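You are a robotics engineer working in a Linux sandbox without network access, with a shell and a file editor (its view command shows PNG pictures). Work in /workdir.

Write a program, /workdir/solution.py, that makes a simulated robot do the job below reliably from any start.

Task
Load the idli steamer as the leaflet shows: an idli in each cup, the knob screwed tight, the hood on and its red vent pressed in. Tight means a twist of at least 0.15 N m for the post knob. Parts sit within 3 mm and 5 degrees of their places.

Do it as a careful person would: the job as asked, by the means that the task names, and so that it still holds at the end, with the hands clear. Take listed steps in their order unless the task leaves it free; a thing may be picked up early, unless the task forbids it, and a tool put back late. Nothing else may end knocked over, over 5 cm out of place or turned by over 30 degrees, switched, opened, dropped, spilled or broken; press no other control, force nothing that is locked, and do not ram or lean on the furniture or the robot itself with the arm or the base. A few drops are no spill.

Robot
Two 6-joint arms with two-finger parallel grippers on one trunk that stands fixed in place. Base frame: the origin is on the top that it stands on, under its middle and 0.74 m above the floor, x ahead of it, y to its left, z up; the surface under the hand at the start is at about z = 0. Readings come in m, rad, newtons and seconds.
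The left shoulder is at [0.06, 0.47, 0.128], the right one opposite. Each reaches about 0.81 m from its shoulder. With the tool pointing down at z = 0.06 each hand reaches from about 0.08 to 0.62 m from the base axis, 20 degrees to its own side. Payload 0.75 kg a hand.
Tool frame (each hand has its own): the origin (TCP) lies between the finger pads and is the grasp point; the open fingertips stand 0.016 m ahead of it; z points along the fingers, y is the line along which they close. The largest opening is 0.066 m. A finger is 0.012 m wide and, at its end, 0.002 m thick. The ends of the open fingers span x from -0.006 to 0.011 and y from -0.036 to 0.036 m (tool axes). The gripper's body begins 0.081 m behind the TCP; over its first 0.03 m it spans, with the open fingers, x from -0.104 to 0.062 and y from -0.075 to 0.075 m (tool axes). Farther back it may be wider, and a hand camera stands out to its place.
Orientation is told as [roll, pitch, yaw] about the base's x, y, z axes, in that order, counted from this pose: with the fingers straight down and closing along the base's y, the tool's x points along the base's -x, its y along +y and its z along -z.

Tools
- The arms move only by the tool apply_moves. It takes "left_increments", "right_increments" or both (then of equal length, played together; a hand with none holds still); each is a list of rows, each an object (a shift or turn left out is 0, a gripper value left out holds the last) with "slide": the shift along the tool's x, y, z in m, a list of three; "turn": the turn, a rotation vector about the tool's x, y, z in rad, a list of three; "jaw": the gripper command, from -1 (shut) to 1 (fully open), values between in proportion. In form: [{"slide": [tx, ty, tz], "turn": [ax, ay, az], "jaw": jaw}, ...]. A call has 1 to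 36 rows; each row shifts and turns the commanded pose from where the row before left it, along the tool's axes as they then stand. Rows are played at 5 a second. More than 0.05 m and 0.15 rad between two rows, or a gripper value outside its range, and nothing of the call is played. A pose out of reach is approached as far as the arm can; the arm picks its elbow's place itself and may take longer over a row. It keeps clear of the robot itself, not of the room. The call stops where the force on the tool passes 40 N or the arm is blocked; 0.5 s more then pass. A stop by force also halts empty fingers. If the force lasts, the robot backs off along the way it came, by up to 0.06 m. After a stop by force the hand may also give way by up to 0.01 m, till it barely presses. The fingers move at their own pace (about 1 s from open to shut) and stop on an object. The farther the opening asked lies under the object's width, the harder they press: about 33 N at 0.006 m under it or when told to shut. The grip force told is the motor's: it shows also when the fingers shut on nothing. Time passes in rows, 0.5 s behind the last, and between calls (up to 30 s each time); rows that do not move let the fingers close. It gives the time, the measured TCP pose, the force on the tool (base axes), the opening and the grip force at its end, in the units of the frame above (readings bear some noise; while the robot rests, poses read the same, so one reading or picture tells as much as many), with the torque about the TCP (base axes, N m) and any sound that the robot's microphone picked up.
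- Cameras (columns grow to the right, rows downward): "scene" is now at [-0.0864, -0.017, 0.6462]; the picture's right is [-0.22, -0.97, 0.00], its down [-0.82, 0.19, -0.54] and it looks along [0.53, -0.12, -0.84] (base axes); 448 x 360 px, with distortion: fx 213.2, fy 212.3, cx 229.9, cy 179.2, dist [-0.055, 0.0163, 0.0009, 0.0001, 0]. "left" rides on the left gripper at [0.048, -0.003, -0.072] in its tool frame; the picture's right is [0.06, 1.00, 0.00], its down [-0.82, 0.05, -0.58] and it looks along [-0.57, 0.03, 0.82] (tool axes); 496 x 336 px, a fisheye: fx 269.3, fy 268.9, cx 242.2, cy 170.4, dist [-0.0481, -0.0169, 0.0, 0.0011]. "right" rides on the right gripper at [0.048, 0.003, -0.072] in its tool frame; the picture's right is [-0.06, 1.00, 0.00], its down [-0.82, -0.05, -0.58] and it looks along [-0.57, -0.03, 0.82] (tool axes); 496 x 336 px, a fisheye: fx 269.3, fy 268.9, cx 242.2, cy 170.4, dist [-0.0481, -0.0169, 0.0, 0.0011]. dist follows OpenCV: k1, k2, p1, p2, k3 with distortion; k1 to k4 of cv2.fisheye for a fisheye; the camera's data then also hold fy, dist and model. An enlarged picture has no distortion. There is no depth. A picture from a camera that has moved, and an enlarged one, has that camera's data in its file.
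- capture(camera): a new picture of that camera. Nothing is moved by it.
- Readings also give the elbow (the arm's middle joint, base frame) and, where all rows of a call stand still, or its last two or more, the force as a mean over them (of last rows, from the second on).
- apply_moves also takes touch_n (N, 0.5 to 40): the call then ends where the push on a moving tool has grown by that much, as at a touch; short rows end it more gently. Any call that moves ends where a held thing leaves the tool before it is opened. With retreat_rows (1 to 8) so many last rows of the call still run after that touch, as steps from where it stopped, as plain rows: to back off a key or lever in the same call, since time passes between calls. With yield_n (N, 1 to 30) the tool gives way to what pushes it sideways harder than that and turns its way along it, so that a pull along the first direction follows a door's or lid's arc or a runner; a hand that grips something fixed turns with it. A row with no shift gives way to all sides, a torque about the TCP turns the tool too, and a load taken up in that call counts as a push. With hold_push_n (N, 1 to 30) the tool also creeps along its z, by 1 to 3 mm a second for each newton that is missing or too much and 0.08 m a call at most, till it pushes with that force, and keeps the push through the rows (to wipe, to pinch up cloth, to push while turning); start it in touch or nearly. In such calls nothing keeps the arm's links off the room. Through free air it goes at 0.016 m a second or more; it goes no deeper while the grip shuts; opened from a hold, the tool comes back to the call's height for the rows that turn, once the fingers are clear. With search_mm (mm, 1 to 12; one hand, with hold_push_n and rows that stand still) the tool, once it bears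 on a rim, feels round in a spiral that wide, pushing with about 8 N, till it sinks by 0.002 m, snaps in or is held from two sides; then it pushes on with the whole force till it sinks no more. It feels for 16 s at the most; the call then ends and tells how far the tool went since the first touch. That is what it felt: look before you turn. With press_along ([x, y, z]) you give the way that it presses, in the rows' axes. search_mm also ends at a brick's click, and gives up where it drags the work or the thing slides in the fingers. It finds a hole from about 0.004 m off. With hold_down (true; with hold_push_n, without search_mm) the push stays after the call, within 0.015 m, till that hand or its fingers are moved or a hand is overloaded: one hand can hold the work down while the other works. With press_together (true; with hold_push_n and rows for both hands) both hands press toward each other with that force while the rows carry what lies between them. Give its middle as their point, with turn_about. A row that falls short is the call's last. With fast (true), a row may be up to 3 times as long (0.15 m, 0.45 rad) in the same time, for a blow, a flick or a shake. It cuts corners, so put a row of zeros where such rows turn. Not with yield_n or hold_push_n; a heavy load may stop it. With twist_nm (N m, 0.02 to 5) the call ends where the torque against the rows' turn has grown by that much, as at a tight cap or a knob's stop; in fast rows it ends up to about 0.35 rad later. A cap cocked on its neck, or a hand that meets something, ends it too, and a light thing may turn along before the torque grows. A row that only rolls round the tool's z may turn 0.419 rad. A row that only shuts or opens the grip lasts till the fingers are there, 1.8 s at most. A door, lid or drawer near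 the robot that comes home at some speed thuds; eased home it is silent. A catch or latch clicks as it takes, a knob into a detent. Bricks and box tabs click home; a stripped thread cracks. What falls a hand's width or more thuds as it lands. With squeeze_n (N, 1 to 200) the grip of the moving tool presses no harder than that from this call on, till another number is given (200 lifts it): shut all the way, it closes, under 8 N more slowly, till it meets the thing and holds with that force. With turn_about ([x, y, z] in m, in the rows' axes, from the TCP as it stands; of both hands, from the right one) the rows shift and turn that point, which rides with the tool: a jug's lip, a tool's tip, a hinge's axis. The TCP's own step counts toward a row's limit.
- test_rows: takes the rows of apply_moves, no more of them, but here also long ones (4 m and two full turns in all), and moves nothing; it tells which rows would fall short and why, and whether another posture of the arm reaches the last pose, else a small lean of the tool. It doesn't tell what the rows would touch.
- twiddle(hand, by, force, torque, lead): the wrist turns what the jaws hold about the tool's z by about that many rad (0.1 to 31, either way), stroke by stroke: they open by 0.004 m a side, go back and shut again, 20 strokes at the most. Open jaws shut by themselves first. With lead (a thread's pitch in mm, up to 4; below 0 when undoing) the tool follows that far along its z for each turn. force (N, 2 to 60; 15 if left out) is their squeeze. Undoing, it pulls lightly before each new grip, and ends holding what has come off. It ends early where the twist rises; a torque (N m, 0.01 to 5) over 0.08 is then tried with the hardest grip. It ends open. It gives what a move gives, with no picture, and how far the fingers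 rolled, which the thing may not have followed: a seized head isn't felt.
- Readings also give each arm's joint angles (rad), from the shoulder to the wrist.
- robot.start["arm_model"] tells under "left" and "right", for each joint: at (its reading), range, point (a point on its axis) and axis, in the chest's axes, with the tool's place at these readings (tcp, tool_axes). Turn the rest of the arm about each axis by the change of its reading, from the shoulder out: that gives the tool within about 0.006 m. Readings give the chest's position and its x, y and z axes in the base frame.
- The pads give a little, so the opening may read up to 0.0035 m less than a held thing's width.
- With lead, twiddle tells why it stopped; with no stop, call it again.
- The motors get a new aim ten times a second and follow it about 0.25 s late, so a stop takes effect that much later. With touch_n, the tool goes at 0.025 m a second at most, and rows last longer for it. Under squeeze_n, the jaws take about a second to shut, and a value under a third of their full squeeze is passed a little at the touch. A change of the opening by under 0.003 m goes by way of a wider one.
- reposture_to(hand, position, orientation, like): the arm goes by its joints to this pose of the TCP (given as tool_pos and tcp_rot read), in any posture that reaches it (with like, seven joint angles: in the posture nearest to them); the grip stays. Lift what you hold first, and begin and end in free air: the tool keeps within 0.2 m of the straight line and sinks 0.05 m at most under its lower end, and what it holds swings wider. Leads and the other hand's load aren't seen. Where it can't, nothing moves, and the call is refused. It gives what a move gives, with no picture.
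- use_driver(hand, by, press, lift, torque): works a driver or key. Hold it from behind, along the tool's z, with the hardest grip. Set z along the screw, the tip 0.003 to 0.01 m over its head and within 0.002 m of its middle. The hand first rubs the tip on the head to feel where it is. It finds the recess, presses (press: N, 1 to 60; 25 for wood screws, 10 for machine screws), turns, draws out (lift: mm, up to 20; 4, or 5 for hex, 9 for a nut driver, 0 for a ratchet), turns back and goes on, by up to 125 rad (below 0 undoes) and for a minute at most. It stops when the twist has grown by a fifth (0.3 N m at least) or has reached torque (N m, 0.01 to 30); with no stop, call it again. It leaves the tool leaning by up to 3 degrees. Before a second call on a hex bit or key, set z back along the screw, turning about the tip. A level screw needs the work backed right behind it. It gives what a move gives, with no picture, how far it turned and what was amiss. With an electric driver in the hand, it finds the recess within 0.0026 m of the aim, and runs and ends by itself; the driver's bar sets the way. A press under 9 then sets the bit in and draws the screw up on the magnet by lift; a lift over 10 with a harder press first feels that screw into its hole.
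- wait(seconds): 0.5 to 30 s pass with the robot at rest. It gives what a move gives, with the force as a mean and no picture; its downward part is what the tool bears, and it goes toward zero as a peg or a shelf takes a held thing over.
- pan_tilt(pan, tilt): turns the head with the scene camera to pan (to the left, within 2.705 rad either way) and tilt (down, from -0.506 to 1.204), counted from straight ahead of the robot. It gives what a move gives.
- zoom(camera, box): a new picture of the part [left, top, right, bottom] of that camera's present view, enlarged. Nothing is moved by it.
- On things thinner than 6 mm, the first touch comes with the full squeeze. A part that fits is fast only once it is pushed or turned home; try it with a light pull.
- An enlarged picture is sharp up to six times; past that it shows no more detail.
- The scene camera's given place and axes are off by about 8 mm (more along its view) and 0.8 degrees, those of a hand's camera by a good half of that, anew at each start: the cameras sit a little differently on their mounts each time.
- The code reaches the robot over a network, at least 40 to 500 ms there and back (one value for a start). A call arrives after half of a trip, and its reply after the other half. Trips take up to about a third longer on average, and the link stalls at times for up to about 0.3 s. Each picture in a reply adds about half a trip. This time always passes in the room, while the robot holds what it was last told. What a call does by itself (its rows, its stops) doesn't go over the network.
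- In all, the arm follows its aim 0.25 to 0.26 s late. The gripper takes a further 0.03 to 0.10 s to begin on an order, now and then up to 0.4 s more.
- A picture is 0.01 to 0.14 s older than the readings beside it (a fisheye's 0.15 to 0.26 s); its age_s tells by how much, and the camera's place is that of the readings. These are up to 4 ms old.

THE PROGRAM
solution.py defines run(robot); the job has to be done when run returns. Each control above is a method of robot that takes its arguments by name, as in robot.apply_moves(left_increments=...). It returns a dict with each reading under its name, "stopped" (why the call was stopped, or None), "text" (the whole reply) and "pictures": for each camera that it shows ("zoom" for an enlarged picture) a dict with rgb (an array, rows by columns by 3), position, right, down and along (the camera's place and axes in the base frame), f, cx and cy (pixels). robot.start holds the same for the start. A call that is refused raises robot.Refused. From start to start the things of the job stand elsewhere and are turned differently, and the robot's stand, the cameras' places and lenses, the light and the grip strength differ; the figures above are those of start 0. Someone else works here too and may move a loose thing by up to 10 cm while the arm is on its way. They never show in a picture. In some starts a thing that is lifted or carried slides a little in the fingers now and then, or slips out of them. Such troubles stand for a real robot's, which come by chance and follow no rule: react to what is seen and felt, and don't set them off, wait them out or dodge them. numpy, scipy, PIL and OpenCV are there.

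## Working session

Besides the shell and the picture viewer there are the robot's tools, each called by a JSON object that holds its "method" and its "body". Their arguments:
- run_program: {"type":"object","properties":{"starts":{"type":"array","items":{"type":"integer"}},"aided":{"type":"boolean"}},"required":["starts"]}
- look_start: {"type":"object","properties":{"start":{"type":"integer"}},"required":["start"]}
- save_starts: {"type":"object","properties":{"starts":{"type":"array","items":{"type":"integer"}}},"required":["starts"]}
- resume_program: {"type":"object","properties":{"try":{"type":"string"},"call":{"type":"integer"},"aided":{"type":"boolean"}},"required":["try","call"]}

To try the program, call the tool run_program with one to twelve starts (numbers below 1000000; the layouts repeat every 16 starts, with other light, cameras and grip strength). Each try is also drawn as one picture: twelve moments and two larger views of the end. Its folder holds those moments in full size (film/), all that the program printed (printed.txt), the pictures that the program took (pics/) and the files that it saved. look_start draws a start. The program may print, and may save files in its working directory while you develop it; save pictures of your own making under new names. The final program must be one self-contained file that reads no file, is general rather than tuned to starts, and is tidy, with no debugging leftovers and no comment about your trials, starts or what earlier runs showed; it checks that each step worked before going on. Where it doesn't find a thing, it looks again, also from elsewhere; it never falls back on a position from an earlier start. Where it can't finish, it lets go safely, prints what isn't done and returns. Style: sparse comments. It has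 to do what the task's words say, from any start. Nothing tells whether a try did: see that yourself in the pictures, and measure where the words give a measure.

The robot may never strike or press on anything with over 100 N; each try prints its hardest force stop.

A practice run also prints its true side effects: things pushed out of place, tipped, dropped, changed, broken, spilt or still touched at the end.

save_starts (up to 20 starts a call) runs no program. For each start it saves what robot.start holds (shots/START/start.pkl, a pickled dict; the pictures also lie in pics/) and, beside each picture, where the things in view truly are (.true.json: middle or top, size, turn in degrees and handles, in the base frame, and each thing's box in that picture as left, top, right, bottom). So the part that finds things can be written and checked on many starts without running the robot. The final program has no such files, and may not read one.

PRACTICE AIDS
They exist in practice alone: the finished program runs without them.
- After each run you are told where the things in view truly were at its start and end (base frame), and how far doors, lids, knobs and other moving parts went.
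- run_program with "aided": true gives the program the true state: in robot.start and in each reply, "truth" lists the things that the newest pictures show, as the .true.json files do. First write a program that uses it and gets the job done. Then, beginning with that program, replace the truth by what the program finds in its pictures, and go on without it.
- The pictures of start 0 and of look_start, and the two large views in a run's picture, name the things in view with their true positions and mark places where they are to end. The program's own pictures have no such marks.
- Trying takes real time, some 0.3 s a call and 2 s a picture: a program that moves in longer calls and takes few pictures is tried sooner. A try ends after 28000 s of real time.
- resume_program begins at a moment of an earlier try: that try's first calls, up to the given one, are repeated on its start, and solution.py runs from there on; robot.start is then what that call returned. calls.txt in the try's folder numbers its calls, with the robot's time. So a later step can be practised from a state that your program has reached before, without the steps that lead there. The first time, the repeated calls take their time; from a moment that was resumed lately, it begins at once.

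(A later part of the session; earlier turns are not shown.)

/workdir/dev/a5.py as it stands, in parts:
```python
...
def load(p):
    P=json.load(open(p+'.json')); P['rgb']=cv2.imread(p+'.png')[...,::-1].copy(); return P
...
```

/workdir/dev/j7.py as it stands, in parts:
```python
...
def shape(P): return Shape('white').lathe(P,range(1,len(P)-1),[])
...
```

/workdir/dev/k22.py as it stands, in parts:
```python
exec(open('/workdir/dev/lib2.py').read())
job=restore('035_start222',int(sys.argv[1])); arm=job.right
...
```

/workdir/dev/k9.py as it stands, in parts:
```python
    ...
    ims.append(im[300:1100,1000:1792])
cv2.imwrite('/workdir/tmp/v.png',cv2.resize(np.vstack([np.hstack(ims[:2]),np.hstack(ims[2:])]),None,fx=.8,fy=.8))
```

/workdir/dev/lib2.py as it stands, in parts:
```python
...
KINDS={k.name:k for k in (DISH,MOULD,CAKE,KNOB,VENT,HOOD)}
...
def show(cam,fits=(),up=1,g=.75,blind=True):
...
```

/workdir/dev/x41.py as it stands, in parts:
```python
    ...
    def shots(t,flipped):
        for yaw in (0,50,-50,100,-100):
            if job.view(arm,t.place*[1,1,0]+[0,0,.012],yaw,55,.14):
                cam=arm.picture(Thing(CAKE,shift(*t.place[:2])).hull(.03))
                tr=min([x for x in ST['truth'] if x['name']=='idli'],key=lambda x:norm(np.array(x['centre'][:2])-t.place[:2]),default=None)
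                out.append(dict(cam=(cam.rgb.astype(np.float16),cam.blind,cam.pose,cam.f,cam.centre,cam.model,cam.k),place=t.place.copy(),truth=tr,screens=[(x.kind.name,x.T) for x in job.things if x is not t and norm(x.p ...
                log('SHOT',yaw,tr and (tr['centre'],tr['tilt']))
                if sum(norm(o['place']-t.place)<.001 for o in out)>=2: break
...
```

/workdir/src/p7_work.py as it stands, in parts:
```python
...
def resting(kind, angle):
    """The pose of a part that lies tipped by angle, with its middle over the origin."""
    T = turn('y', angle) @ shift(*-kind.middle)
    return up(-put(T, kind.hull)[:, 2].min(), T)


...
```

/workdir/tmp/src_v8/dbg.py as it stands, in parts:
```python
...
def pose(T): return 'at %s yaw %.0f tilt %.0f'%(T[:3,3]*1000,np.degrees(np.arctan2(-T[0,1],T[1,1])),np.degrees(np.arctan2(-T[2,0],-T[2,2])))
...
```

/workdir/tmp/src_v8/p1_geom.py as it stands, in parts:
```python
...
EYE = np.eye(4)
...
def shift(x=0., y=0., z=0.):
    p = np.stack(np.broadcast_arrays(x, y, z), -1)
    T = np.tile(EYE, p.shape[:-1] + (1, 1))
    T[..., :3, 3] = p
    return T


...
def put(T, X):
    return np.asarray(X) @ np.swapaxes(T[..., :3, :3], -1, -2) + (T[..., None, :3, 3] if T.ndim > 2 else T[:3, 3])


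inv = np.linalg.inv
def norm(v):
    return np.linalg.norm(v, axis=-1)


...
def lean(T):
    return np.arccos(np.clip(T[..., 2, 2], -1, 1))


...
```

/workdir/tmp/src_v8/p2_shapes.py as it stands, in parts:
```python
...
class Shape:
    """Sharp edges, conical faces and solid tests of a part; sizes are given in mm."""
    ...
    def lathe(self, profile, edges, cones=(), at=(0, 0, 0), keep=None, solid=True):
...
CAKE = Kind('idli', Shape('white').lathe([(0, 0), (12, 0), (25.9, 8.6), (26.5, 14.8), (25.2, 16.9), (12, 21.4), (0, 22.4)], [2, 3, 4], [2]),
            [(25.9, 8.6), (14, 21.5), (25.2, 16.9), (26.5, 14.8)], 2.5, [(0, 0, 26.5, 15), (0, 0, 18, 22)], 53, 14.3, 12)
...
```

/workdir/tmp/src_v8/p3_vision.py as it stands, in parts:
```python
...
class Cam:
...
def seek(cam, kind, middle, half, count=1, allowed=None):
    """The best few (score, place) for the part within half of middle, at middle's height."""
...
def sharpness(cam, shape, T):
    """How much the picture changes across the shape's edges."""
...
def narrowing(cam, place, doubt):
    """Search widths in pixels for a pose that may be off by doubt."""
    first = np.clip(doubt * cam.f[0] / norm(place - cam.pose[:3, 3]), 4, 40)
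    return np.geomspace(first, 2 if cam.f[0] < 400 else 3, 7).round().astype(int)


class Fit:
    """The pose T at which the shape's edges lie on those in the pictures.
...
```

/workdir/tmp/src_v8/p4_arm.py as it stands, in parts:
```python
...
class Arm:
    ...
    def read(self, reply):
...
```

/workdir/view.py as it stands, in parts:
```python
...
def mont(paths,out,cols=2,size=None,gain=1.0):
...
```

```bash
cd /workdir; for s in 230 228 229; do echo == $s; dev/lg 036 $s "SHOT" 75 200 | grep -v -E "detect|_sight|> survey|snapshot" | sed -E 's/ +/ /g' | tail -38; done | cut -c1-200
```

```text
== 230
 137.1 SHOT 50 ([0.308, -0.277, 0.015], 0)
 148.3 go right at [ 266.6 -269.9 55.5] yaw -13 tilt 55 off [1. 0.3 1.2]
 148.3 SHOT -50 ([0.308, -0.277, 0.015], 0)
 159.6 go right at [ 449.3 -304.6 55.5] yaw 78 tilt 55 off [ 0.3 -0.7 -1.6]
 159.6 SHOT 50 ([0.459, -0.258, 0.011], 0)
 170.5 go right at [ 416.5 -242.5 55.5] yaw -22 tilt 55 off [-0.1 -0.3 1.1]
 170.5 SHOT -50 ([0.459, -0.258, 0.011], 0)
 180.7 go right at [ 426.5 -394.6 55.5] yaw 67 tilt 55 off [-1.9 1.3 -1.3]
 180.7 SHOT 50 ([0.445, -0.35, 0.013], 8)
 192.0 go right at [ 405.9 -327.4 55.5] yaw -33 tilt 55 off [3. 0.7 2.1]
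 192.0 SHOT -50 ([0.445, -0.35, 0.013], 8)
 192.0 FLIP cost 0.6503270980911119
 192.0 > take right idli[ 444. -352. 0.] 
 201.7 go right at [ 445.6 -308.5 58.1] yaw 88 tilt -45 off [-0.9 -0.6 0.3]
 212.4 look_at_load slid 0.6 middle in tool [-0.3 0.2 14.5] rot [45.7 -0.9] F [ 1.2 0.3 -3. ] w 51.6
 212.4 > set_down right [120. 129.8 29.4]
 220.0 go right at [122.7 103.4 62.5] yaw 93 tilt 60 off [ 1.8 -0.3 3.8]
 220.0 look_at_load slid 3.7 middle in tool [ 2.5 -0.1 13.1] rot [44.5 -0.9] F [0.6 1.1 0.5] w 51.6
 223.1 lower to 27.4 off [ 1.6 -0.5 2.3] [ 0.4 -0.2 -0.2] F [-0.1 0.2 4. ] w 51.6
 229.9 go right at [153.4 82.6 55.5] yaw 134 tilt 55 off [-0.1 -1. 4.8]
 229.9 SHOT 50 ([0.123, 0.09, 0.011], 180)
 241.4 go right at [-73.2 -15.8 120.6] yaw 34 tilt 55 off [ 1.9 -2.4 -2.9]
 241.4 SHOT -50 ([0.123, 0.09, 0.011], 180)
 241.4 FLIP cost 1.0112440091914379
 241.4 > take right idli[ 459. -260. 0.] 
 241.4 !! TROUBLE no clear way for the right arm
 241.4 > recover
 248.1 ## apply_moves None right hand out of reach, approached as far as the arm can: row 6 (row 6: the arm would meet the robot's body; short by 0.007 m and 0.0 rad)
 248.1 !! TROUBLE the right arm was stopped: out of reach
 248.1 FLIP cost 0.9770143661241899
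 248.1 > take right idli[ 398. -449. 0.] 
 251.3 ## apply_moves None right hand out of reach, approached as far as the arm can: row 5 (row 5: the arm would meet the robot's body; short by 0.02 m and 0.017 rad)
 251.3 !! TROUBLE the right arm was stopped: out of reach
 251.3 > recover
 254.7 ## apply_moves None right hand out of reach, approached as far as the arm can: row 1 (row 1: the arm would meet the robot's body; short by 0.003 m and 0.0 rad)
 254.7 !! TROUBLE the right arm was stopped: out of reach
 254.7 TRUTH [([0.325, -0.11, 0.079], -90.0), ([0.229, 0.06, 0.021], -90.0), ([0.25, 0.217, 0.021], -55.0), ([0.42, 0.244, 0.021], -102.0), ([0.308, -0.277, 0.015], 50.0), ([0.084, -0.164, 0.011], 14
 254.7 end; real 164 s
== 228
 172.0 > take right idli[ 515. -431. 0.] 
 182.0 go right at [ 491.4 -468.2 58.1] yaw -123 tilt -45 off [-0.7 2. -0.7]
 190.8 look_at_load slid 0.4 middle in tool [-0.5 0.2 12.3] rot [45.3 -0.2] F [ 0. 0.7 -3.2] w 51.9
 190.8 > set_down right [106.2 -10. 29.4]
 204.7 go right at [130.9 -9.8 61.5] yaw 180 tilt 60 off [ 5.7 -1.6 0.2]
 204.7 look_at_load slid 4.4 middle in tool [ 1. 0.1 10.7] rot [40.7 -0.3] F [0.3 0.3 0.6] w 51.9
 207.8 lower to 27.4 off [1.8 1.7 1.1] [ 0.1 -0.2 -0.1] F [-1. -4.1 2.1] w 51.9
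 214.3 go right at [152.7 -42.2 55.5] yaw 132 tilt 55 off [1.2 0.5 0.4]
 214.3 SHOT 50 ([0.14, -0.01, 0.011], 180)
 225.6 go right at [-12.7 -93.7 94.6] yaw 32 tilt 55 off [ 3.5 -4.5 -5.2]
 225.6 SHOT -50 ([0.14, -0.01, 0.011], 180)
 225.6 FLIP cost 0.28779978611111656
 225.6 > take right idli[ 422. -469. 0.] 
 237.3 go right at [ 400.1 -431.3 58.1] yaw 120 tilt -45 off [0.8 4.2 3.2]
 245.2 go right at [ 445.6 -478. 64.8] yaw -53 tilt -43 off [ 0.7 2.2 -4.3]
 258.1 look_at_load slid 1.5 middle in tool [-0.4 -0.2 12. ] rot [43.8 -0.5] F [ 0.4 0.3 -3.3] w 51.7
 258.1 > set_down right [ 133.8 -157. 29.4]
 265.7 go right at [ 109.3 -156.8 61.1] yaw -0 tilt 61 off [ 3.5 -0.2 1.6]
 265.7 look_at_load slid 0.9 middle in tool [-0.4 0. 11.6] rot [42.8 -0.2] F [-0.4 0.9 1.5] w 51.7
 268.7 lower to 27.4 off [1. 2.8 2.4] [ 0.2 -0.4 0.1] F [ 1.3 -4.5 4.1] w 51.7
 283.1 go right at [ 149.9 -189.8 55.5] yaw 129 tilt 55 off [1.6 2.8 4.2]
 283.1 SHOT 50 ([0.106, -0.15, 0.011], 180)
 293.9 go right at [ 80.9 -176.5 55.5] yaw 29 tilt 55 off [ 2.5 -2.4 -0.8]
 293.9 SHOT -50 ([0.106, -0.15, 0.011], 180)
 293.9 FLIP cost 0.2705296458675953
 293.9 > take right idli[ 517. -299. 0.] 
 304.8 go right at [ 515.1 -343.3 58.1] yaw -93 tilt -45 off [2.7 3.9 4.7]
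 314.9 look_at_load slid 0.4 middle in tool [-0.4 0.1 11.1] rot [45. -0.4] F [ 0.4 0. -2.5] w 51.8
 314.9 > set_down right [113.1 128. 29.4]
 327.4 go right at [125. 107.6 60.9] yaw 120 tilt 60 off [ 2.3 -1.6 0.4]
 327.4 look_at_load slid 2.3 middle in tool [ 0.6 0.1 10.1] rot [43.1 -0.5] F [-0.8 -0.6 0.7] w 51.8
 330.4 lower to 27.4 off [1.9 0.8 1.1] [-0. -0.5 -0.3] F [-0.2 0.4 2.6] w 51.8
 335.7 go right at [153.7 83.8 55.5] yaw 134 tilt 55 off [-0.1 -0.6 6.1]
 335.7 SHOT 50 ([0.126, 0.096, 0.011], 180)
 347.1 go right at [-73. -14.6 120.6] yaw 34 tilt 55 off [ 0.9 -4.6 -5.5]
 347.1 SHOT -50 ([0.126, 0.096, 0.011], 180)
 347.1 TRUTH [([0.375, -0.11, 0.079], -90.0), ([0.279, 0.06, 0.021], -90.0), ([0.3, 0.217, 0.021], -55.0), ([0.465, 0.227, 0.021], -110.0), ([0.058, -0.322, 0.011], -55.0), ([0.262, -0.408, 0.015], -
 347.1 end; real 227 s
== 229
 151.2 go right at [ 319.9 -409.5 55.5] yaw -97 tilt 55 off [-1. 2.7 -0. ]
 151.2 SHOT -100 ([0.316, -0.453, 0.015], 0)
 154.4 go right at [ 118.2 -327. 107.6] yaw -60 tilt 55 off [ 2.7 -2.4 -1.2]
 154.4 SHOT -50 ([0.219, -0.496, 0.016], 4)
 157.6 go right at [ 231.9 -455.1 55.5] yaw -110 tilt 55 off [1.2 2.5 1.3]
 157.6 SHOT -100 ([0.219, -0.496, 0.016], 4)
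 161.3 go right at [ 378.2 -439. 55.5] yaw -51 tilt 55 off [-1.4 -0.3 -0.9]
 161.3 SHOT -50 ([0.408, -0.472, 0.015], 0)
 164.7 go right at [ 415.8 -429.5 55.5] yaw -101 tilt 55 off [ 0.8 1.4 -0.1]
 164.7 SHOT -100 ([0.408, -0.472, 0.015], 0)
 164.7 FLIP cost 0.2902435930107026
 164.7 > take right idli[ 505. -406. 0.] 
 179.0 go right at [ 496.3 -362.5 58.1] yaw 101 tilt -45 off [-0.6 -1.3 -6.7]
 187.8 look_at_load slid 0.3 middle in tool [ 0.6 0.1 11.7] rot [45.1 -0.4] F [ 0.2 0.3 -2.8] w 51.8
 187.8 > set_down right [134.1 44. 29.4]
 194.6 go right at [145.9 23.5 62.1] yaw 120 tilt 60 off [ 2.4 -4.7 -0.7]
 194.6 look_at_load slid 1.9 middle in tool [ 1.4 0. 11. ] rot [43.2 -0.2] F [0.8 0.1 1.2] w 51.8
 197.3 lower to 27.4 off [1.3 1.2 2.3] [-0.2 0.2 -0.2] F [-2.2 -4.2 5.5] w 51.8
 201.8 go right at [172.2 -1.6 55.5] yaw 131 tilt 55 off [-0.6 -0.3 1.7]
 201.8 SHOT 50 ([0.167, 0.009, 0.011], 180)
 212.7 go right at [-27.2 -67.5 107.6] yaw 31 tilt 55 off [ 3.8 -5.7 -3.4]
 212.7 SHOT -50 ([0.167, 0.009, 0.011], 180)
 212.7 FLIP cost 0.7241998116178912
 212.7 > take right idli[ 506. -535. 0.] 
 222.3 go right at [ 496.6 -485.1 49.9] yaw -79 tilt 55 off [3.1 5.3 5.3]
 230.3 look_at_load slid 4.6 middle in tool [-1.1 0.2 13.1] rot [-47. -0.1] F [ 0. -0.2 -3.1] w 51.5
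 230.3 > set_down right [204. 255.8 29.4]
 230.3 !! TROUBLE no room to put the idli down
 230.3 > recover
 231.6 > put_aside right
 231.6 > set_down right [183. -73. 0.]
 246.5 go right at [193.4 -72.8 52.4] yaw 180 tilt 47 off [ 3. -1.9 0.9]
 246.5 look_at_load slid 1.0 middle in tool [-1.5 0.3 13.8] rot [-46.5 0.4] F [ 0. -0.1 1.2] w 51.4
 249.2 lower to -2.0 off [ 2.6 -1.4 2.5] [ 0. -0.1 -0.2] F [-0.8 -3.5 6.7] w 51.4
 261.9 go right at [ 300. -470. 300.] yaw -0 tilt -0 off [-3. 4.3 -1.3]
 261.9 FLIP cost 0.2229114959431168
 261.9 > take right idli[ 398. -336. 0.] 
 270.6 go right at [ 430. -366.1 58.1] yaw -43 tilt -45 off [1.8 0.5 1.8]
```

```bash
cd /workdir; cat > dev/k23.py <<'E'
exec(open('/workdir/dev/lib2.py').read())
ims=[]
for f in sorted(glob.glob('/workdir/runs/036_start*/shots.pkl')):
    for o in pickle.load(open(f,'rb')):
        cam=Cam.__new__(Cam); cam.rgb,cam.blind,cam.pose,cam.f,cam.centre,cam.model,cam.k=o['cam']; cam.rgb=cam.rgb.astype(np.float32); cam.size=np.array(cam.rgb.shape[1::-1])
        place=o['place']*[1,1,0]; scr=[(KINDS[n].shape,T) for n,T in o['screens']]
        found=seek(cam,CAKE,place,.03)
        d=norm(cam.pose[:3,3]-place)
        if not found: print('none',o['truth'] and o['truth']['tilt'],round(d,2)); continue
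        fits=[]
        for T in shift(*found[0][1])@np.array([EYE,resting(CAKE,np.pi)]):
            for _ in range(2):
                F=Fit([cam],CAKE.shape,T,narrowing(cam,T[:3,3],.006 if _==0 else .002),(.008,.008,.002,.1,.1,.3),scr,inv(T)@shift(*put(T,CAKE.middle))); T=F.T
            fits.append(F)
        print(f[-13:-10],'tilt',o['truth'] and o['truth']['tilt'],'z',o['truth'] and o['truth']['centre'][2],'d %.2f'%d,' | '.join('%.2f/%.2f sh %.1f lean %3.0f'%(F.share,F.strength,sharpness(cam,CAKE.shape,F.T),np.degrees(lean(F.T))) for F in fits), '<<<' if (fits[1].strength>fits[0].strength)!=(o['truth']['tilt']>90) else '')
        if o['truth']['tilt']>90 or len(ims)<4: ims.append(show(cam,[fits[o['truth']['tilt']>90]]))
mont(ims[:12],'tmp/v.png',4,380)
E
python3 dev/k23.py
```

```text
228 tilt 0 z 0.011 d 0.31 0.64/0.62 sh 7.4 lean   1 | 0.66/0.63 sh 5.6 lean 177 <<<
228 tilt 0 z 0.011 d 0.15 0.60/0.57 sh 4.6 lean   9 | 0.70/0.66 sh 6.0 lean 176 <<<
228 tilt 0 z 0.011 d 0.29 0.76/0.73 sh 6.5 lean   2 | 0.59/0.58 sh 6.5 lean 176 
228 tilt 0 z 0.015 d 0.15 0.44/0.38 sh 4.2 lean   5 | 0.56/0.52 sh 5.8 lean 169 <<<
228 tilt 0 z 0.015 d 0.14 0.53/0.48 sh 3.6 lean   4 | 0.57/0.54 sh 5.4 lean 175 <<<
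228 tilt 0 z 0.011 d 0.15 0.61/0.61 sh 4.3 lean   7 | 0.53/0.43 sh 5.1 lean 174 
228 tilt 0 z 0.011 d 0.15 0.62/0.62 sh 4.8 lean   8 | 0.67/0.62 sh 6.1 lean 178 <<<
228 tilt 0 z 0.011 d 0.15 0.50/0.50 sh 4.6 lean   7 | 0.73/0.67 sh 5.7 lean 179 <<<
228 tilt 0 z 0.011 d 0.15 0.58/0.58 sh 4.7 lean  10 | 0.67/0.65 sh 6.7 lean 176 <<<
228 tilt 0 z 0.015 d 0.15 0.71/0.62 sh 4.5 lean   2 | 0.75/0.66 sh 5.6 lean 176 <<<
228 tilt 0 z 0.015 d 0.15 0.56/0.52 sh 4.0 lean   4 | 0.70/0.63 sh 5.7 lean 178 <<<
228 tilt 180 z 0.011 d 0.15 0.82/0.79 sh 7.7 lean   0 | 0.85/0.85 sh 7.0 lean 176 
228 tilt 180 z 0.011 d 0.26 0.85/0.84 sh 7.8 lean   2 | 0.91/0.90 sh 7.9 lean 178 
228 tilt 180 z 0.011 d 0.15 0.78/0.78 sh 7.7 lean   0 | 0.83/0.81 sh 7.2 lean 176 
228 tilt 180 z 0.011 d 0.15 0.84/0.84 sh 8.0 lean   1 | 0.55/0.50 sh 6.6 lean 176 <<<
228 tilt 180 z 0.011 d 0.15 0.74/0.72 sh 7.4 lean   1 | 0.92/0.91 sh 6.7 lean 175 
none 180 0.35
229 tilt 0 z 0.011 d 0.15 0.65/0.62 sh 4.6 lean   8 | 0.62/0.59 sh 6.1 lean 177 
229 tilt 0 z 0.011 d 0.14 0.94/0.94 sh 7.9 lean   0 | 0.94/0.94 sh 7.0 lean 178 <<<
229 tilt 8 z 0.013 d 0.31 0.67/0.65 sh 6.6 lean   6 | 0.77/0.71 sh 6.0 lean 174 <<<
229 tilt 0 z 0.011 d 0.15 0.62/0.52 sh 4.9 lean   9 | 0.70/0.66 sh 5.9 lean 177 <<<
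229 tilt 0 z 0.011 d 0.14 0.44/0.44 sh 5.4 lean  12 | 0.70/0.58 sh 5.5 lean 175 <<<
229 tilt 0 z 0.011 d 0.15 0.50/0.50 sh 4.5 lean  12 | 0.66/0.60 sh 6.0 lean 173 <<<
229 tilt 0 z 0.015 d 0.18 0.63/0.63 sh 3.8 lean   1 | 0.65/0.63 sh 5.5 lean 172 <<<
229 tilt 0 z 0.015 d 0.15 0.42/0.38 sh 4.2 lean   4 | 0.65/0.57 sh 6.1 lean 175 <<<
229 tilt 4 z 0.016 d 0.30 0.79/0.74 sh 6.7 lean   2 | 0.62/0.55 sh 6.0 lean 179 
229 tilt 4 z 0.016 d 0.15 0.56/0.52 sh 4.0 lean   3 | 0.73/0.65 sh 6.3 lean 177 <<<
229 tilt 0 z 0.015 d 0.15 0.51/0.45 sh 3.8 lean   3 | 0.47/0.43 sh 5.6 lean 173 
229 tilt 0 z 0.015 d 0.15 0.57/0.54 sh 3.6 lean   1 | 0.57/0.50 sh 5.6 lean 173 
229 tilt 180 z 0.011 d 0.15 0.54/0.48 sh 4.6 lean  14 | 0.55/0.53 sh 5.5 lean 176 
229 tilt 180 z 0.011 d 0.30 0.75/0.75 sh 7.2 lean   2 | 0.96/0.96 sh 7.9 lean 178 
230 tilt 9 z 0.013 d 0.29 0.70/0.69 sh 6.7 lean   7 | 0.63/0.59 sh 6.1 lean 173 
230 tilt 0 z 0.011 d 0.29 0.71/0.71 sh 7.8 lean   0 | 0.77/0.77 sh 6.6 lean 179 <<<
230 tilt 0 z 0.011 d 0.13 0.33/0.33 sh 5.1 lean   9 | 0.61/0.55 sh 5.8 lean 173 <<<
230 tilt 0 z 0.011 d 0.13 0.46/0.46 sh 4.9 lean  11 | 0.53/0.52 sh 6.6 lean 175 <<<
230 tilt 1 z 0.015 d 0.13 0.45/0.45 sh 4.7 lean   3 | 0.47/0.45 sh 6.4 lean 170 
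230 tilt 1 z 0.015 d 0.13 0.43/0.41 sh 3.6 lean   3 | 0.53/0.51 sh 6.6 lean 176 <<<
230 tilt 0 z 0.015 d 0.13 0.50/0.47 sh 4.3 lean   2 | 0.48/0.43 sh 5.6 lean 176 
230 tilt 0 z 0.015 d 0.13 0.40/0.35 sh 3.9 lean   2 | 0.61/0.54 sh 5.6 lean 168 <<<
230 tilt 0 z 0.011 d 0.13 0.46/0.46 sh 4.9 lean   9 | 0.67/0.62 sh 6.0 lean 177 <<<
230 tilt 0 z 0.011 d 0.13 0.50/0.50 sh 4.6 lean   6 | 0.42/0.39 sh 5.6 lean 176 
230 tilt 8 z 0.013 d 0.13 0.70/0.68 sh 6.0 lean   2 | 0.52/0.46 sh 6.1 lean 172 
230 tilt 8 z 0.013 d 0.13 0.60/0.59 sh 6.1 lean   4 | 0.46/0.36 sh 6.0 lean 175 
230 tilt 180 z 0.011 d 0.13 0.74/0.74 sh 5.1 lean  12 | 0.57/0.56 sh 6.3 lean 169 <<<
none 180 0.33
```

View /workdir/tmp/v.png

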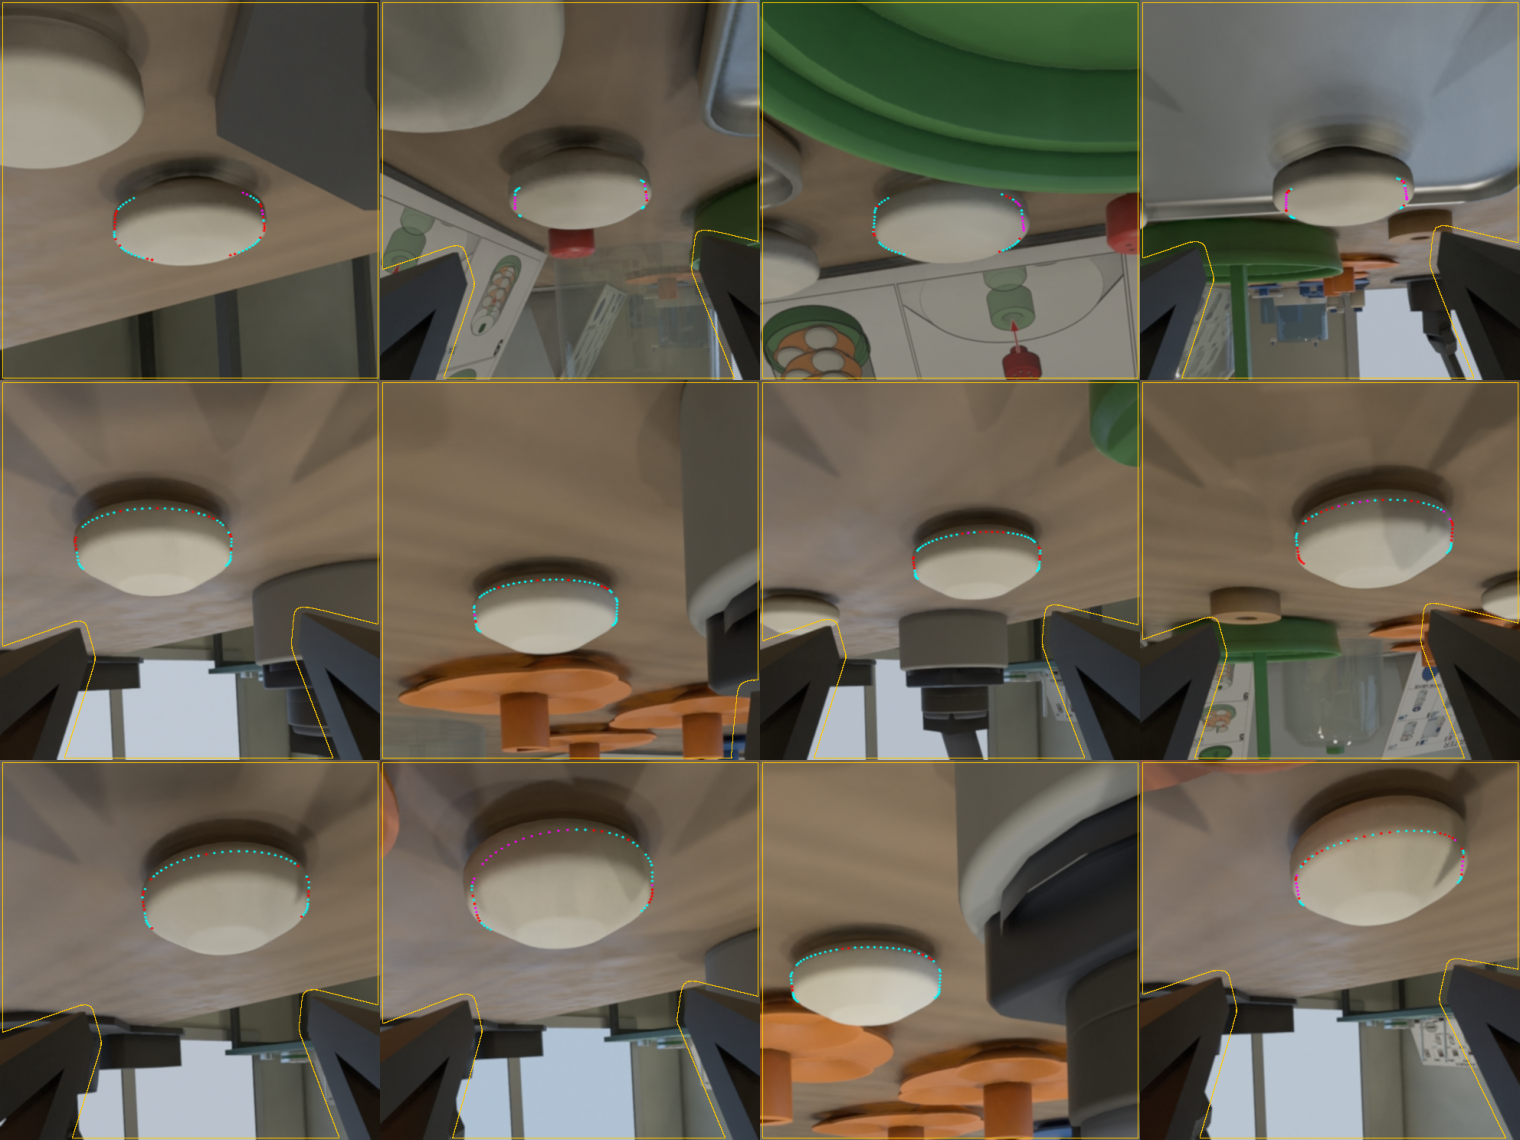

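```bash
cd /workdir; sed -n 1,59p src/p2_shapes.py
```

```text
# ------------------------------------------------------- shapes of the parts

class Shape:
    """Sharp edges, conical faces and solid tests of a part; sizes are given in mm."""

    def __init__(self, colour, glossy=False):
        self.colour, self.glossy = colour, glossy
        self.edges, self.cones, self.solids = np.zeros((0, 4, 3)), [], []

    def add(self, X, tangent, normal1, normal2):
        self.edges = np.concatenate([self.edges, np.stack(np.broadcast_arrays(X * MM, tangent, normal1, normal2), 1)])

    def line(self, a, b, normal1, normal2, n):
        a, b, normal1, normal2 = np.array([a, b, normal1, normal2], float)
        self.add(a + np.linspace(.1, .9, n)[:, None] * (b - a), unit(b - a), unit(normal1), unit(normal2))

    def lathe(self, profile, edges, cones=(), at=(0, 0, 0), keep=None, solid=True):
        P, at = np.array(profile, float), np.array(at, float)
        N = unit(np.roll(P, -1, 0) - P)[:, ::-1] * [1, -1]
        for i in edges:
            e = circle(int(np.clip(P[i, 0] * 3, 48, 144)))
            X = at + e * P[i, 0] + [0, 0, P[i, 1]]
            k = keep(X) if keep else slice(None)
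            self.add(X[k], np.cross([0, 0, 1], e[k]), *[e[k] * n[0] + [0, 0, n[1]] for n in (N[i - 1], N[i])])
        self.cones += [(P[i] * MM, P[i + 1] * MM, N[i]) for i in cones]
        if solid:
            grid = np.zeros((P.max(0)[::-1] * 4 + 4).astype(int), np.uint8)
            cv2.fillPoly(grid, [np.round(P * 4 + [0, 1]).astype(np.int32)], 1)
            self.solids.append(lambda X: grid[np.clip(X[..., 2] * 4 + 1.5, 0, len(grid) - 1).astype(int), np.minimum(
                np.hypot(X[..., 0], X[..., 1]) * 4 + .5, grid.shape[1] - 1).astype(int)] > 0)
        return self

    def hides(self, X, eye):
        depth = np.r_[np.arange(2.5, 12, 1.2), np.arange(12, 170, 2.)]
        Y = X[:, None] / MM + unit(eye - X)[:, None] * depth[:, None]
        hit = np.zeros(Y.shape[:2], bool)
        for solid in self.solids:
            hit |= solid(Y)
        return (hit & (depth * MM < norm(eye - X)[:, None])).any(1)

    def outline(self, eye):
        """Edge points seen from eye: place, tangent, outward direction and whether on the silhouette."""
        X, tangent, normal1, normal2 = self.edges.transpose(1, 0, 2)
        facing = np.array([(n * unit(eye - X)).sum(1) for n in (normal1, normal2)])
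        k = facing.max(0) > .03
        found = [(X[k], tangent[k], unit(normal1 + normal2)[k], facing.min(0)[k] < .03)]
        for a, b, n in self.cones:
            cos = (a[0] - n[1] * (eye[2] - a[1]) / n[0]) / (np.hypot(*eye[:2]) + 1e-9)
            count = int(np.clip(norm(b - a) / 1.2e-3, 3, 16))
            for side in (-1, 1) if abs(cos) < 1 else ():
                B = turn('z', np.arctan2(eye[1], eye[0]) + side * np.arccos(cos))[:3, [0, 2]].T
                found.append(((a + np.linspace(.12, .88, count)[:, None] * (b - a)) @ B, np.tile(unit(b - a) @ B, (count, 1)),
                              np.tile(n @ B, (count, 1)), np.ones(count, bool)))
        X, tangent, out, rim = map(np.concatenate, zip(*found))
        k = ~self.hides(X + out * 6e-4, eye)
        return X[k], tangent[k], out[k], rim[k]
```

```bash
cd /workdir; cat > dev/k23.py <<'E'
exec(open('/workdir/dev/lib2.py').read())
ims=[]
P=[(0, 0), (12, 0), (25.9, 8.6), (26.5, 14.8), (25.2, 16.9), (12, 21.4), (0, 22.4)]
mode=sys.argv[1]
S={'full':[Shape('white').lathe(P,[1,2,3,4,5],[1,2,4])]*2,
   'top':[Shape('white').lathe(P,[4,5],[2,4]),Shape('white').lathe(P,[1,2],[1,2])]}[mode]
res={0:[],1:[]}
for f in sorted(glob.glob('/workdir/runs/036_start*/shots.pkl')):
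    for o in pickle.load(open(f,'rb')):
        cam=Cam.__new__(Cam); cam.rgb,cam.blind,cam.pose,cam.f,cam.centre,cam.model,cam.k=o['cam']; cam.rgb=cam.rgb.astype(np.float32); cam.size=np.array(cam.rgb.shape[1::-1])
        place=o['place']*[1,1,0]; scr=[(KINDS[n].shape,T) for n,T in o['screens']]
        found=seek(cam,CAKE,place,.03)
        d=norm(cam.pose[:3,3]-place)
        if not found or d>.2: continue
        fits=[]
        for s,T0 in zip(S,[EYE,resting(CAKE,np.pi)]):
            best=[]
            for T in (shift(*found[0][1])@T0,shift(*place)@T0,shift(*place+[0,0,.004])@T0):
                for _ in range(2):
                    F=Fit([cam],s,T,narrowing(cam,T[:3,3],.006 if _==0 else .002),(.008,.008,.004,.05,.05,.3),scr,inv(T)@shift(*put(T,CAKE.middle))); T=F.T
                best.append(F)
            fits.append(max(best,key=lambda F:F.strength))
        k=int(o['truth']['tilt']>90); res[k].append((round(fits[0].strength,2),round(fits[1].strength,2)))
        if k or len(ims)<6: ims.append(show(cam,[fits[k]]))
for k in res: print(k,[(float(a),float(b)) for a,b in res[k]])
mont(ims[:12],'tmp/v.png',4,380)
E
python3 dev/k23.py top; python3 dev/k23.py full
```

```text
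0 [(0.87, 0.56), (0.92, 0.51), (0.88, 0.54), (0.81, 0.56), (0.88, 0.55), (0.89, 0.56), (0.83, 0.67), (0.9, 0.51), (0.81, 0.52), (0.85, 0.58), (0.98, 0.56), (0.83, 0.57), (0.88, 0.67), (0.87, 0.55), (0.83, 0.49), (0.82, 0.71), (0.53, 0.51), (0.89, 0.52), (0.85, 0.57), (1.0, 0.56), (0.78, 0.51), (0.86, 0.5), (0.75, 0.39), (0.81, 0.47), (0.79, 0.46), (0.73, 0.65), (0.73, 0.71), (0.87, 0.48), (0.94, 0.42)]
1 [(0.61, 0.53), (0.61, 0.83), (0.56, 0.58), (0.62, 0.5), (0.55, 0.57), (0.6, 0.52)]
0 [(0.68, 0.62), (0.69, 0.48), (0.8, 0.53), (0.68, 0.47), (0.69, 0.57), (0.69, 0.62), (0.7, 0.65), (0.66, 0.58), (0.64, 0.58), (0.71, 0.68), (0.73, 0.62), (0.78, 0.6), (0.67, 0.7), (0.64, 0.56), (0.82, 0.56), (0.65, 0.72), (0.65, 0.56), (0.7, 0.47), (0.62, 0.61), (0.76, 0.59), (0.64, 0.54), (0.79, 0.62), (0.54, 0.44), (0.62, 0.4), (0.71, 0.49), (0.72, 0.52), (0.71, 0.6), (0.72, 0.45), (0.74, 0.52)]
1 [(0.56, 0.68), (0.61, 0.82), (0.62, 0.55), (0.65, 0.5), (0.54, 0.42), (0.57, 0.54)]
```

```bash
cd /workdir; cat > dev/k24.py <<'E'
exec(open('/workdir/dev/lib2.py').read())
D=[]
for f in sorted(glob.glob('/workdir/runs/036_start*/shots.pkl')):
    for o in pickle.load(open(f,'rb')):
        cam=Cam.__new__(Cam); cam.rgb,cam.blind,cam.pose,cam.f,cam.centre,cam.model,cam.k=o['cam']; cam.rgb=cam.rgb.astype(np.float32); cam.size=np.array(cam.rgb.shape[1::-1])
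        place=o['place']*[1,1,0]; found=seek(cam,CAKE,place,.03)
        if found and norm(cam.pose[:3,3]-place)<.2 and o['truth']['tilt']>90: D.append((cam,found[0][1]))
def ev(r0,z1,r1):
    s=Shape('white').lathe([(0,0),(r0,0),(r1,z1),(26.5,14.8),(25.2,16.9),(12,21.4),(0,22.4)],[1,2],[1,2]); out=[]
    for cam,p in D:
        T=shift(*p)@resting(CAKE,np.pi)
        for d in (.008,.004,.002):
            F=Fit([cam],s,T,narrowing(cam,T[:3,3],d),(.008,.008,.004,.05,.05,.3),(),inv(T)@shift(*put(T,CAKE.middle))); T=F.T
        out.append(F)
    return out
R=[]
for r0 in (10,12,13,14,15):
    for z1 in (7,8,9,10,11):
        for r1 in (25,25.9):
            o=ev(r0,z1,r1); R.append((np.mean([F.strength for F in o]),r0,z1,r1))
R.sort(reverse=True); print(np.array(R[:8])); o=ev(*R[0][1:]); print([round(F.strength,2) for F in o])
mont([show(c,[F],up=2)[int(c.size[1]*.5):int(c.size[1]*1.5),int(c.size[0]*.4):int(c.size[0]*1.6)] for (c,_),F in zip(D,o)],'tmp/v.png',3,500)
E
python3 dev/k24.py
```

```text
[[ 0.96 12.    7.   25.  ]
 [ 0.91 14.    7.   25.9 ]
 [ 0.85 13.    7.   25.9 ]
 [ 0.81 10.    8.   25.9 ]
 [ 0.8  13.    7.   25.  ]
 [ 0.77 10.    7.   25.  ]
 [ 0.76 12.    8.   25.9 ]
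 [ 0.68 15.    7.   25.9 ]]
[np.float64(0.98), np.float64(0.99), np.float64(0.97), np.float64(0.91), np.float64(0.91), np.float64(0.97)]
```

```bash
cd /workdir; sed -i 's/(12, 0), (25.9, 8.6), (26.5/(12, 0), (25, 7), (26.5/' dev/k23.py; python3 dev/k23.py top; sed -i 's/for T in (shift(\*found\[0\]\[1\])@T0,shift(\*place)@T0,shift(\*place+\[0,0,.004\])@T0):/for T in (shift(*found[0][1])@T0,):/' dev/k23.py;  python3 dev/k23.py top
```

```text
0 [(0.86, 0.65), (0.89, 0.59), (0.87, 0.6), (0.81, 0.55), (0.88, 0.57), (0.9, 0.57), (0.8, 0.8), (0.88, 0.54), (0.8, 0.56), (0.84, 0.62), (0.84, 0.57), (0.88, 0.61), (0.92, 0.64), (0.83, 0.52), (0.85, 0.57), (0.83, 0.78), (0.57, 0.5), (0.9, 0.51), (0.86, 0.65), (0.89, 0.52), (0.81, 0.5), (0.83, 0.42), (0.75, 0.45), (0.79, 0.55), (0.76, 0.78), (0.74, 0.49), (0.73, 0.68), (0.87, 0.42), (0.91, 0.38)]
1 [(0.59, 0.98), (0.56, 0.99), (0.54, 0.97), (0.61, 0.93), (0.55, 0.91), (0.61, 0.97)]
0 [(0.86, 0.43), (0.85, 0.54), (0.82, 0.6), (0.81, 0.41), (0.88, 0.54), (0.9, 0.44), (0.68, 0.49), (0.88, 0.54), (0.79, 0.47), (0.84, 0.46), (0.71, 0.55), (0.88, 0.36), (0.85, 0.55), (0.83, 0.42), (0.85, 0.37), (0.76, 0.52), (0.54, 0.48), (0.72, 0.4), (0.59, 0.53), (0.89, 0.46), (0.81, 0.42), (0.57, 0.36), (0.72, 0.42), (0.79, 0.55), (0.76, 0.4), (0.69, 0.44), (0.73, 0.34), (0.59, 0.42), (0.81, 0.28)]
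1 [(0.59, 0.98), (0.56, 0.99), (0.54, 0.97), (0.61, 0.93), (0.55, 0.91), (0.61, 0.97)]
```

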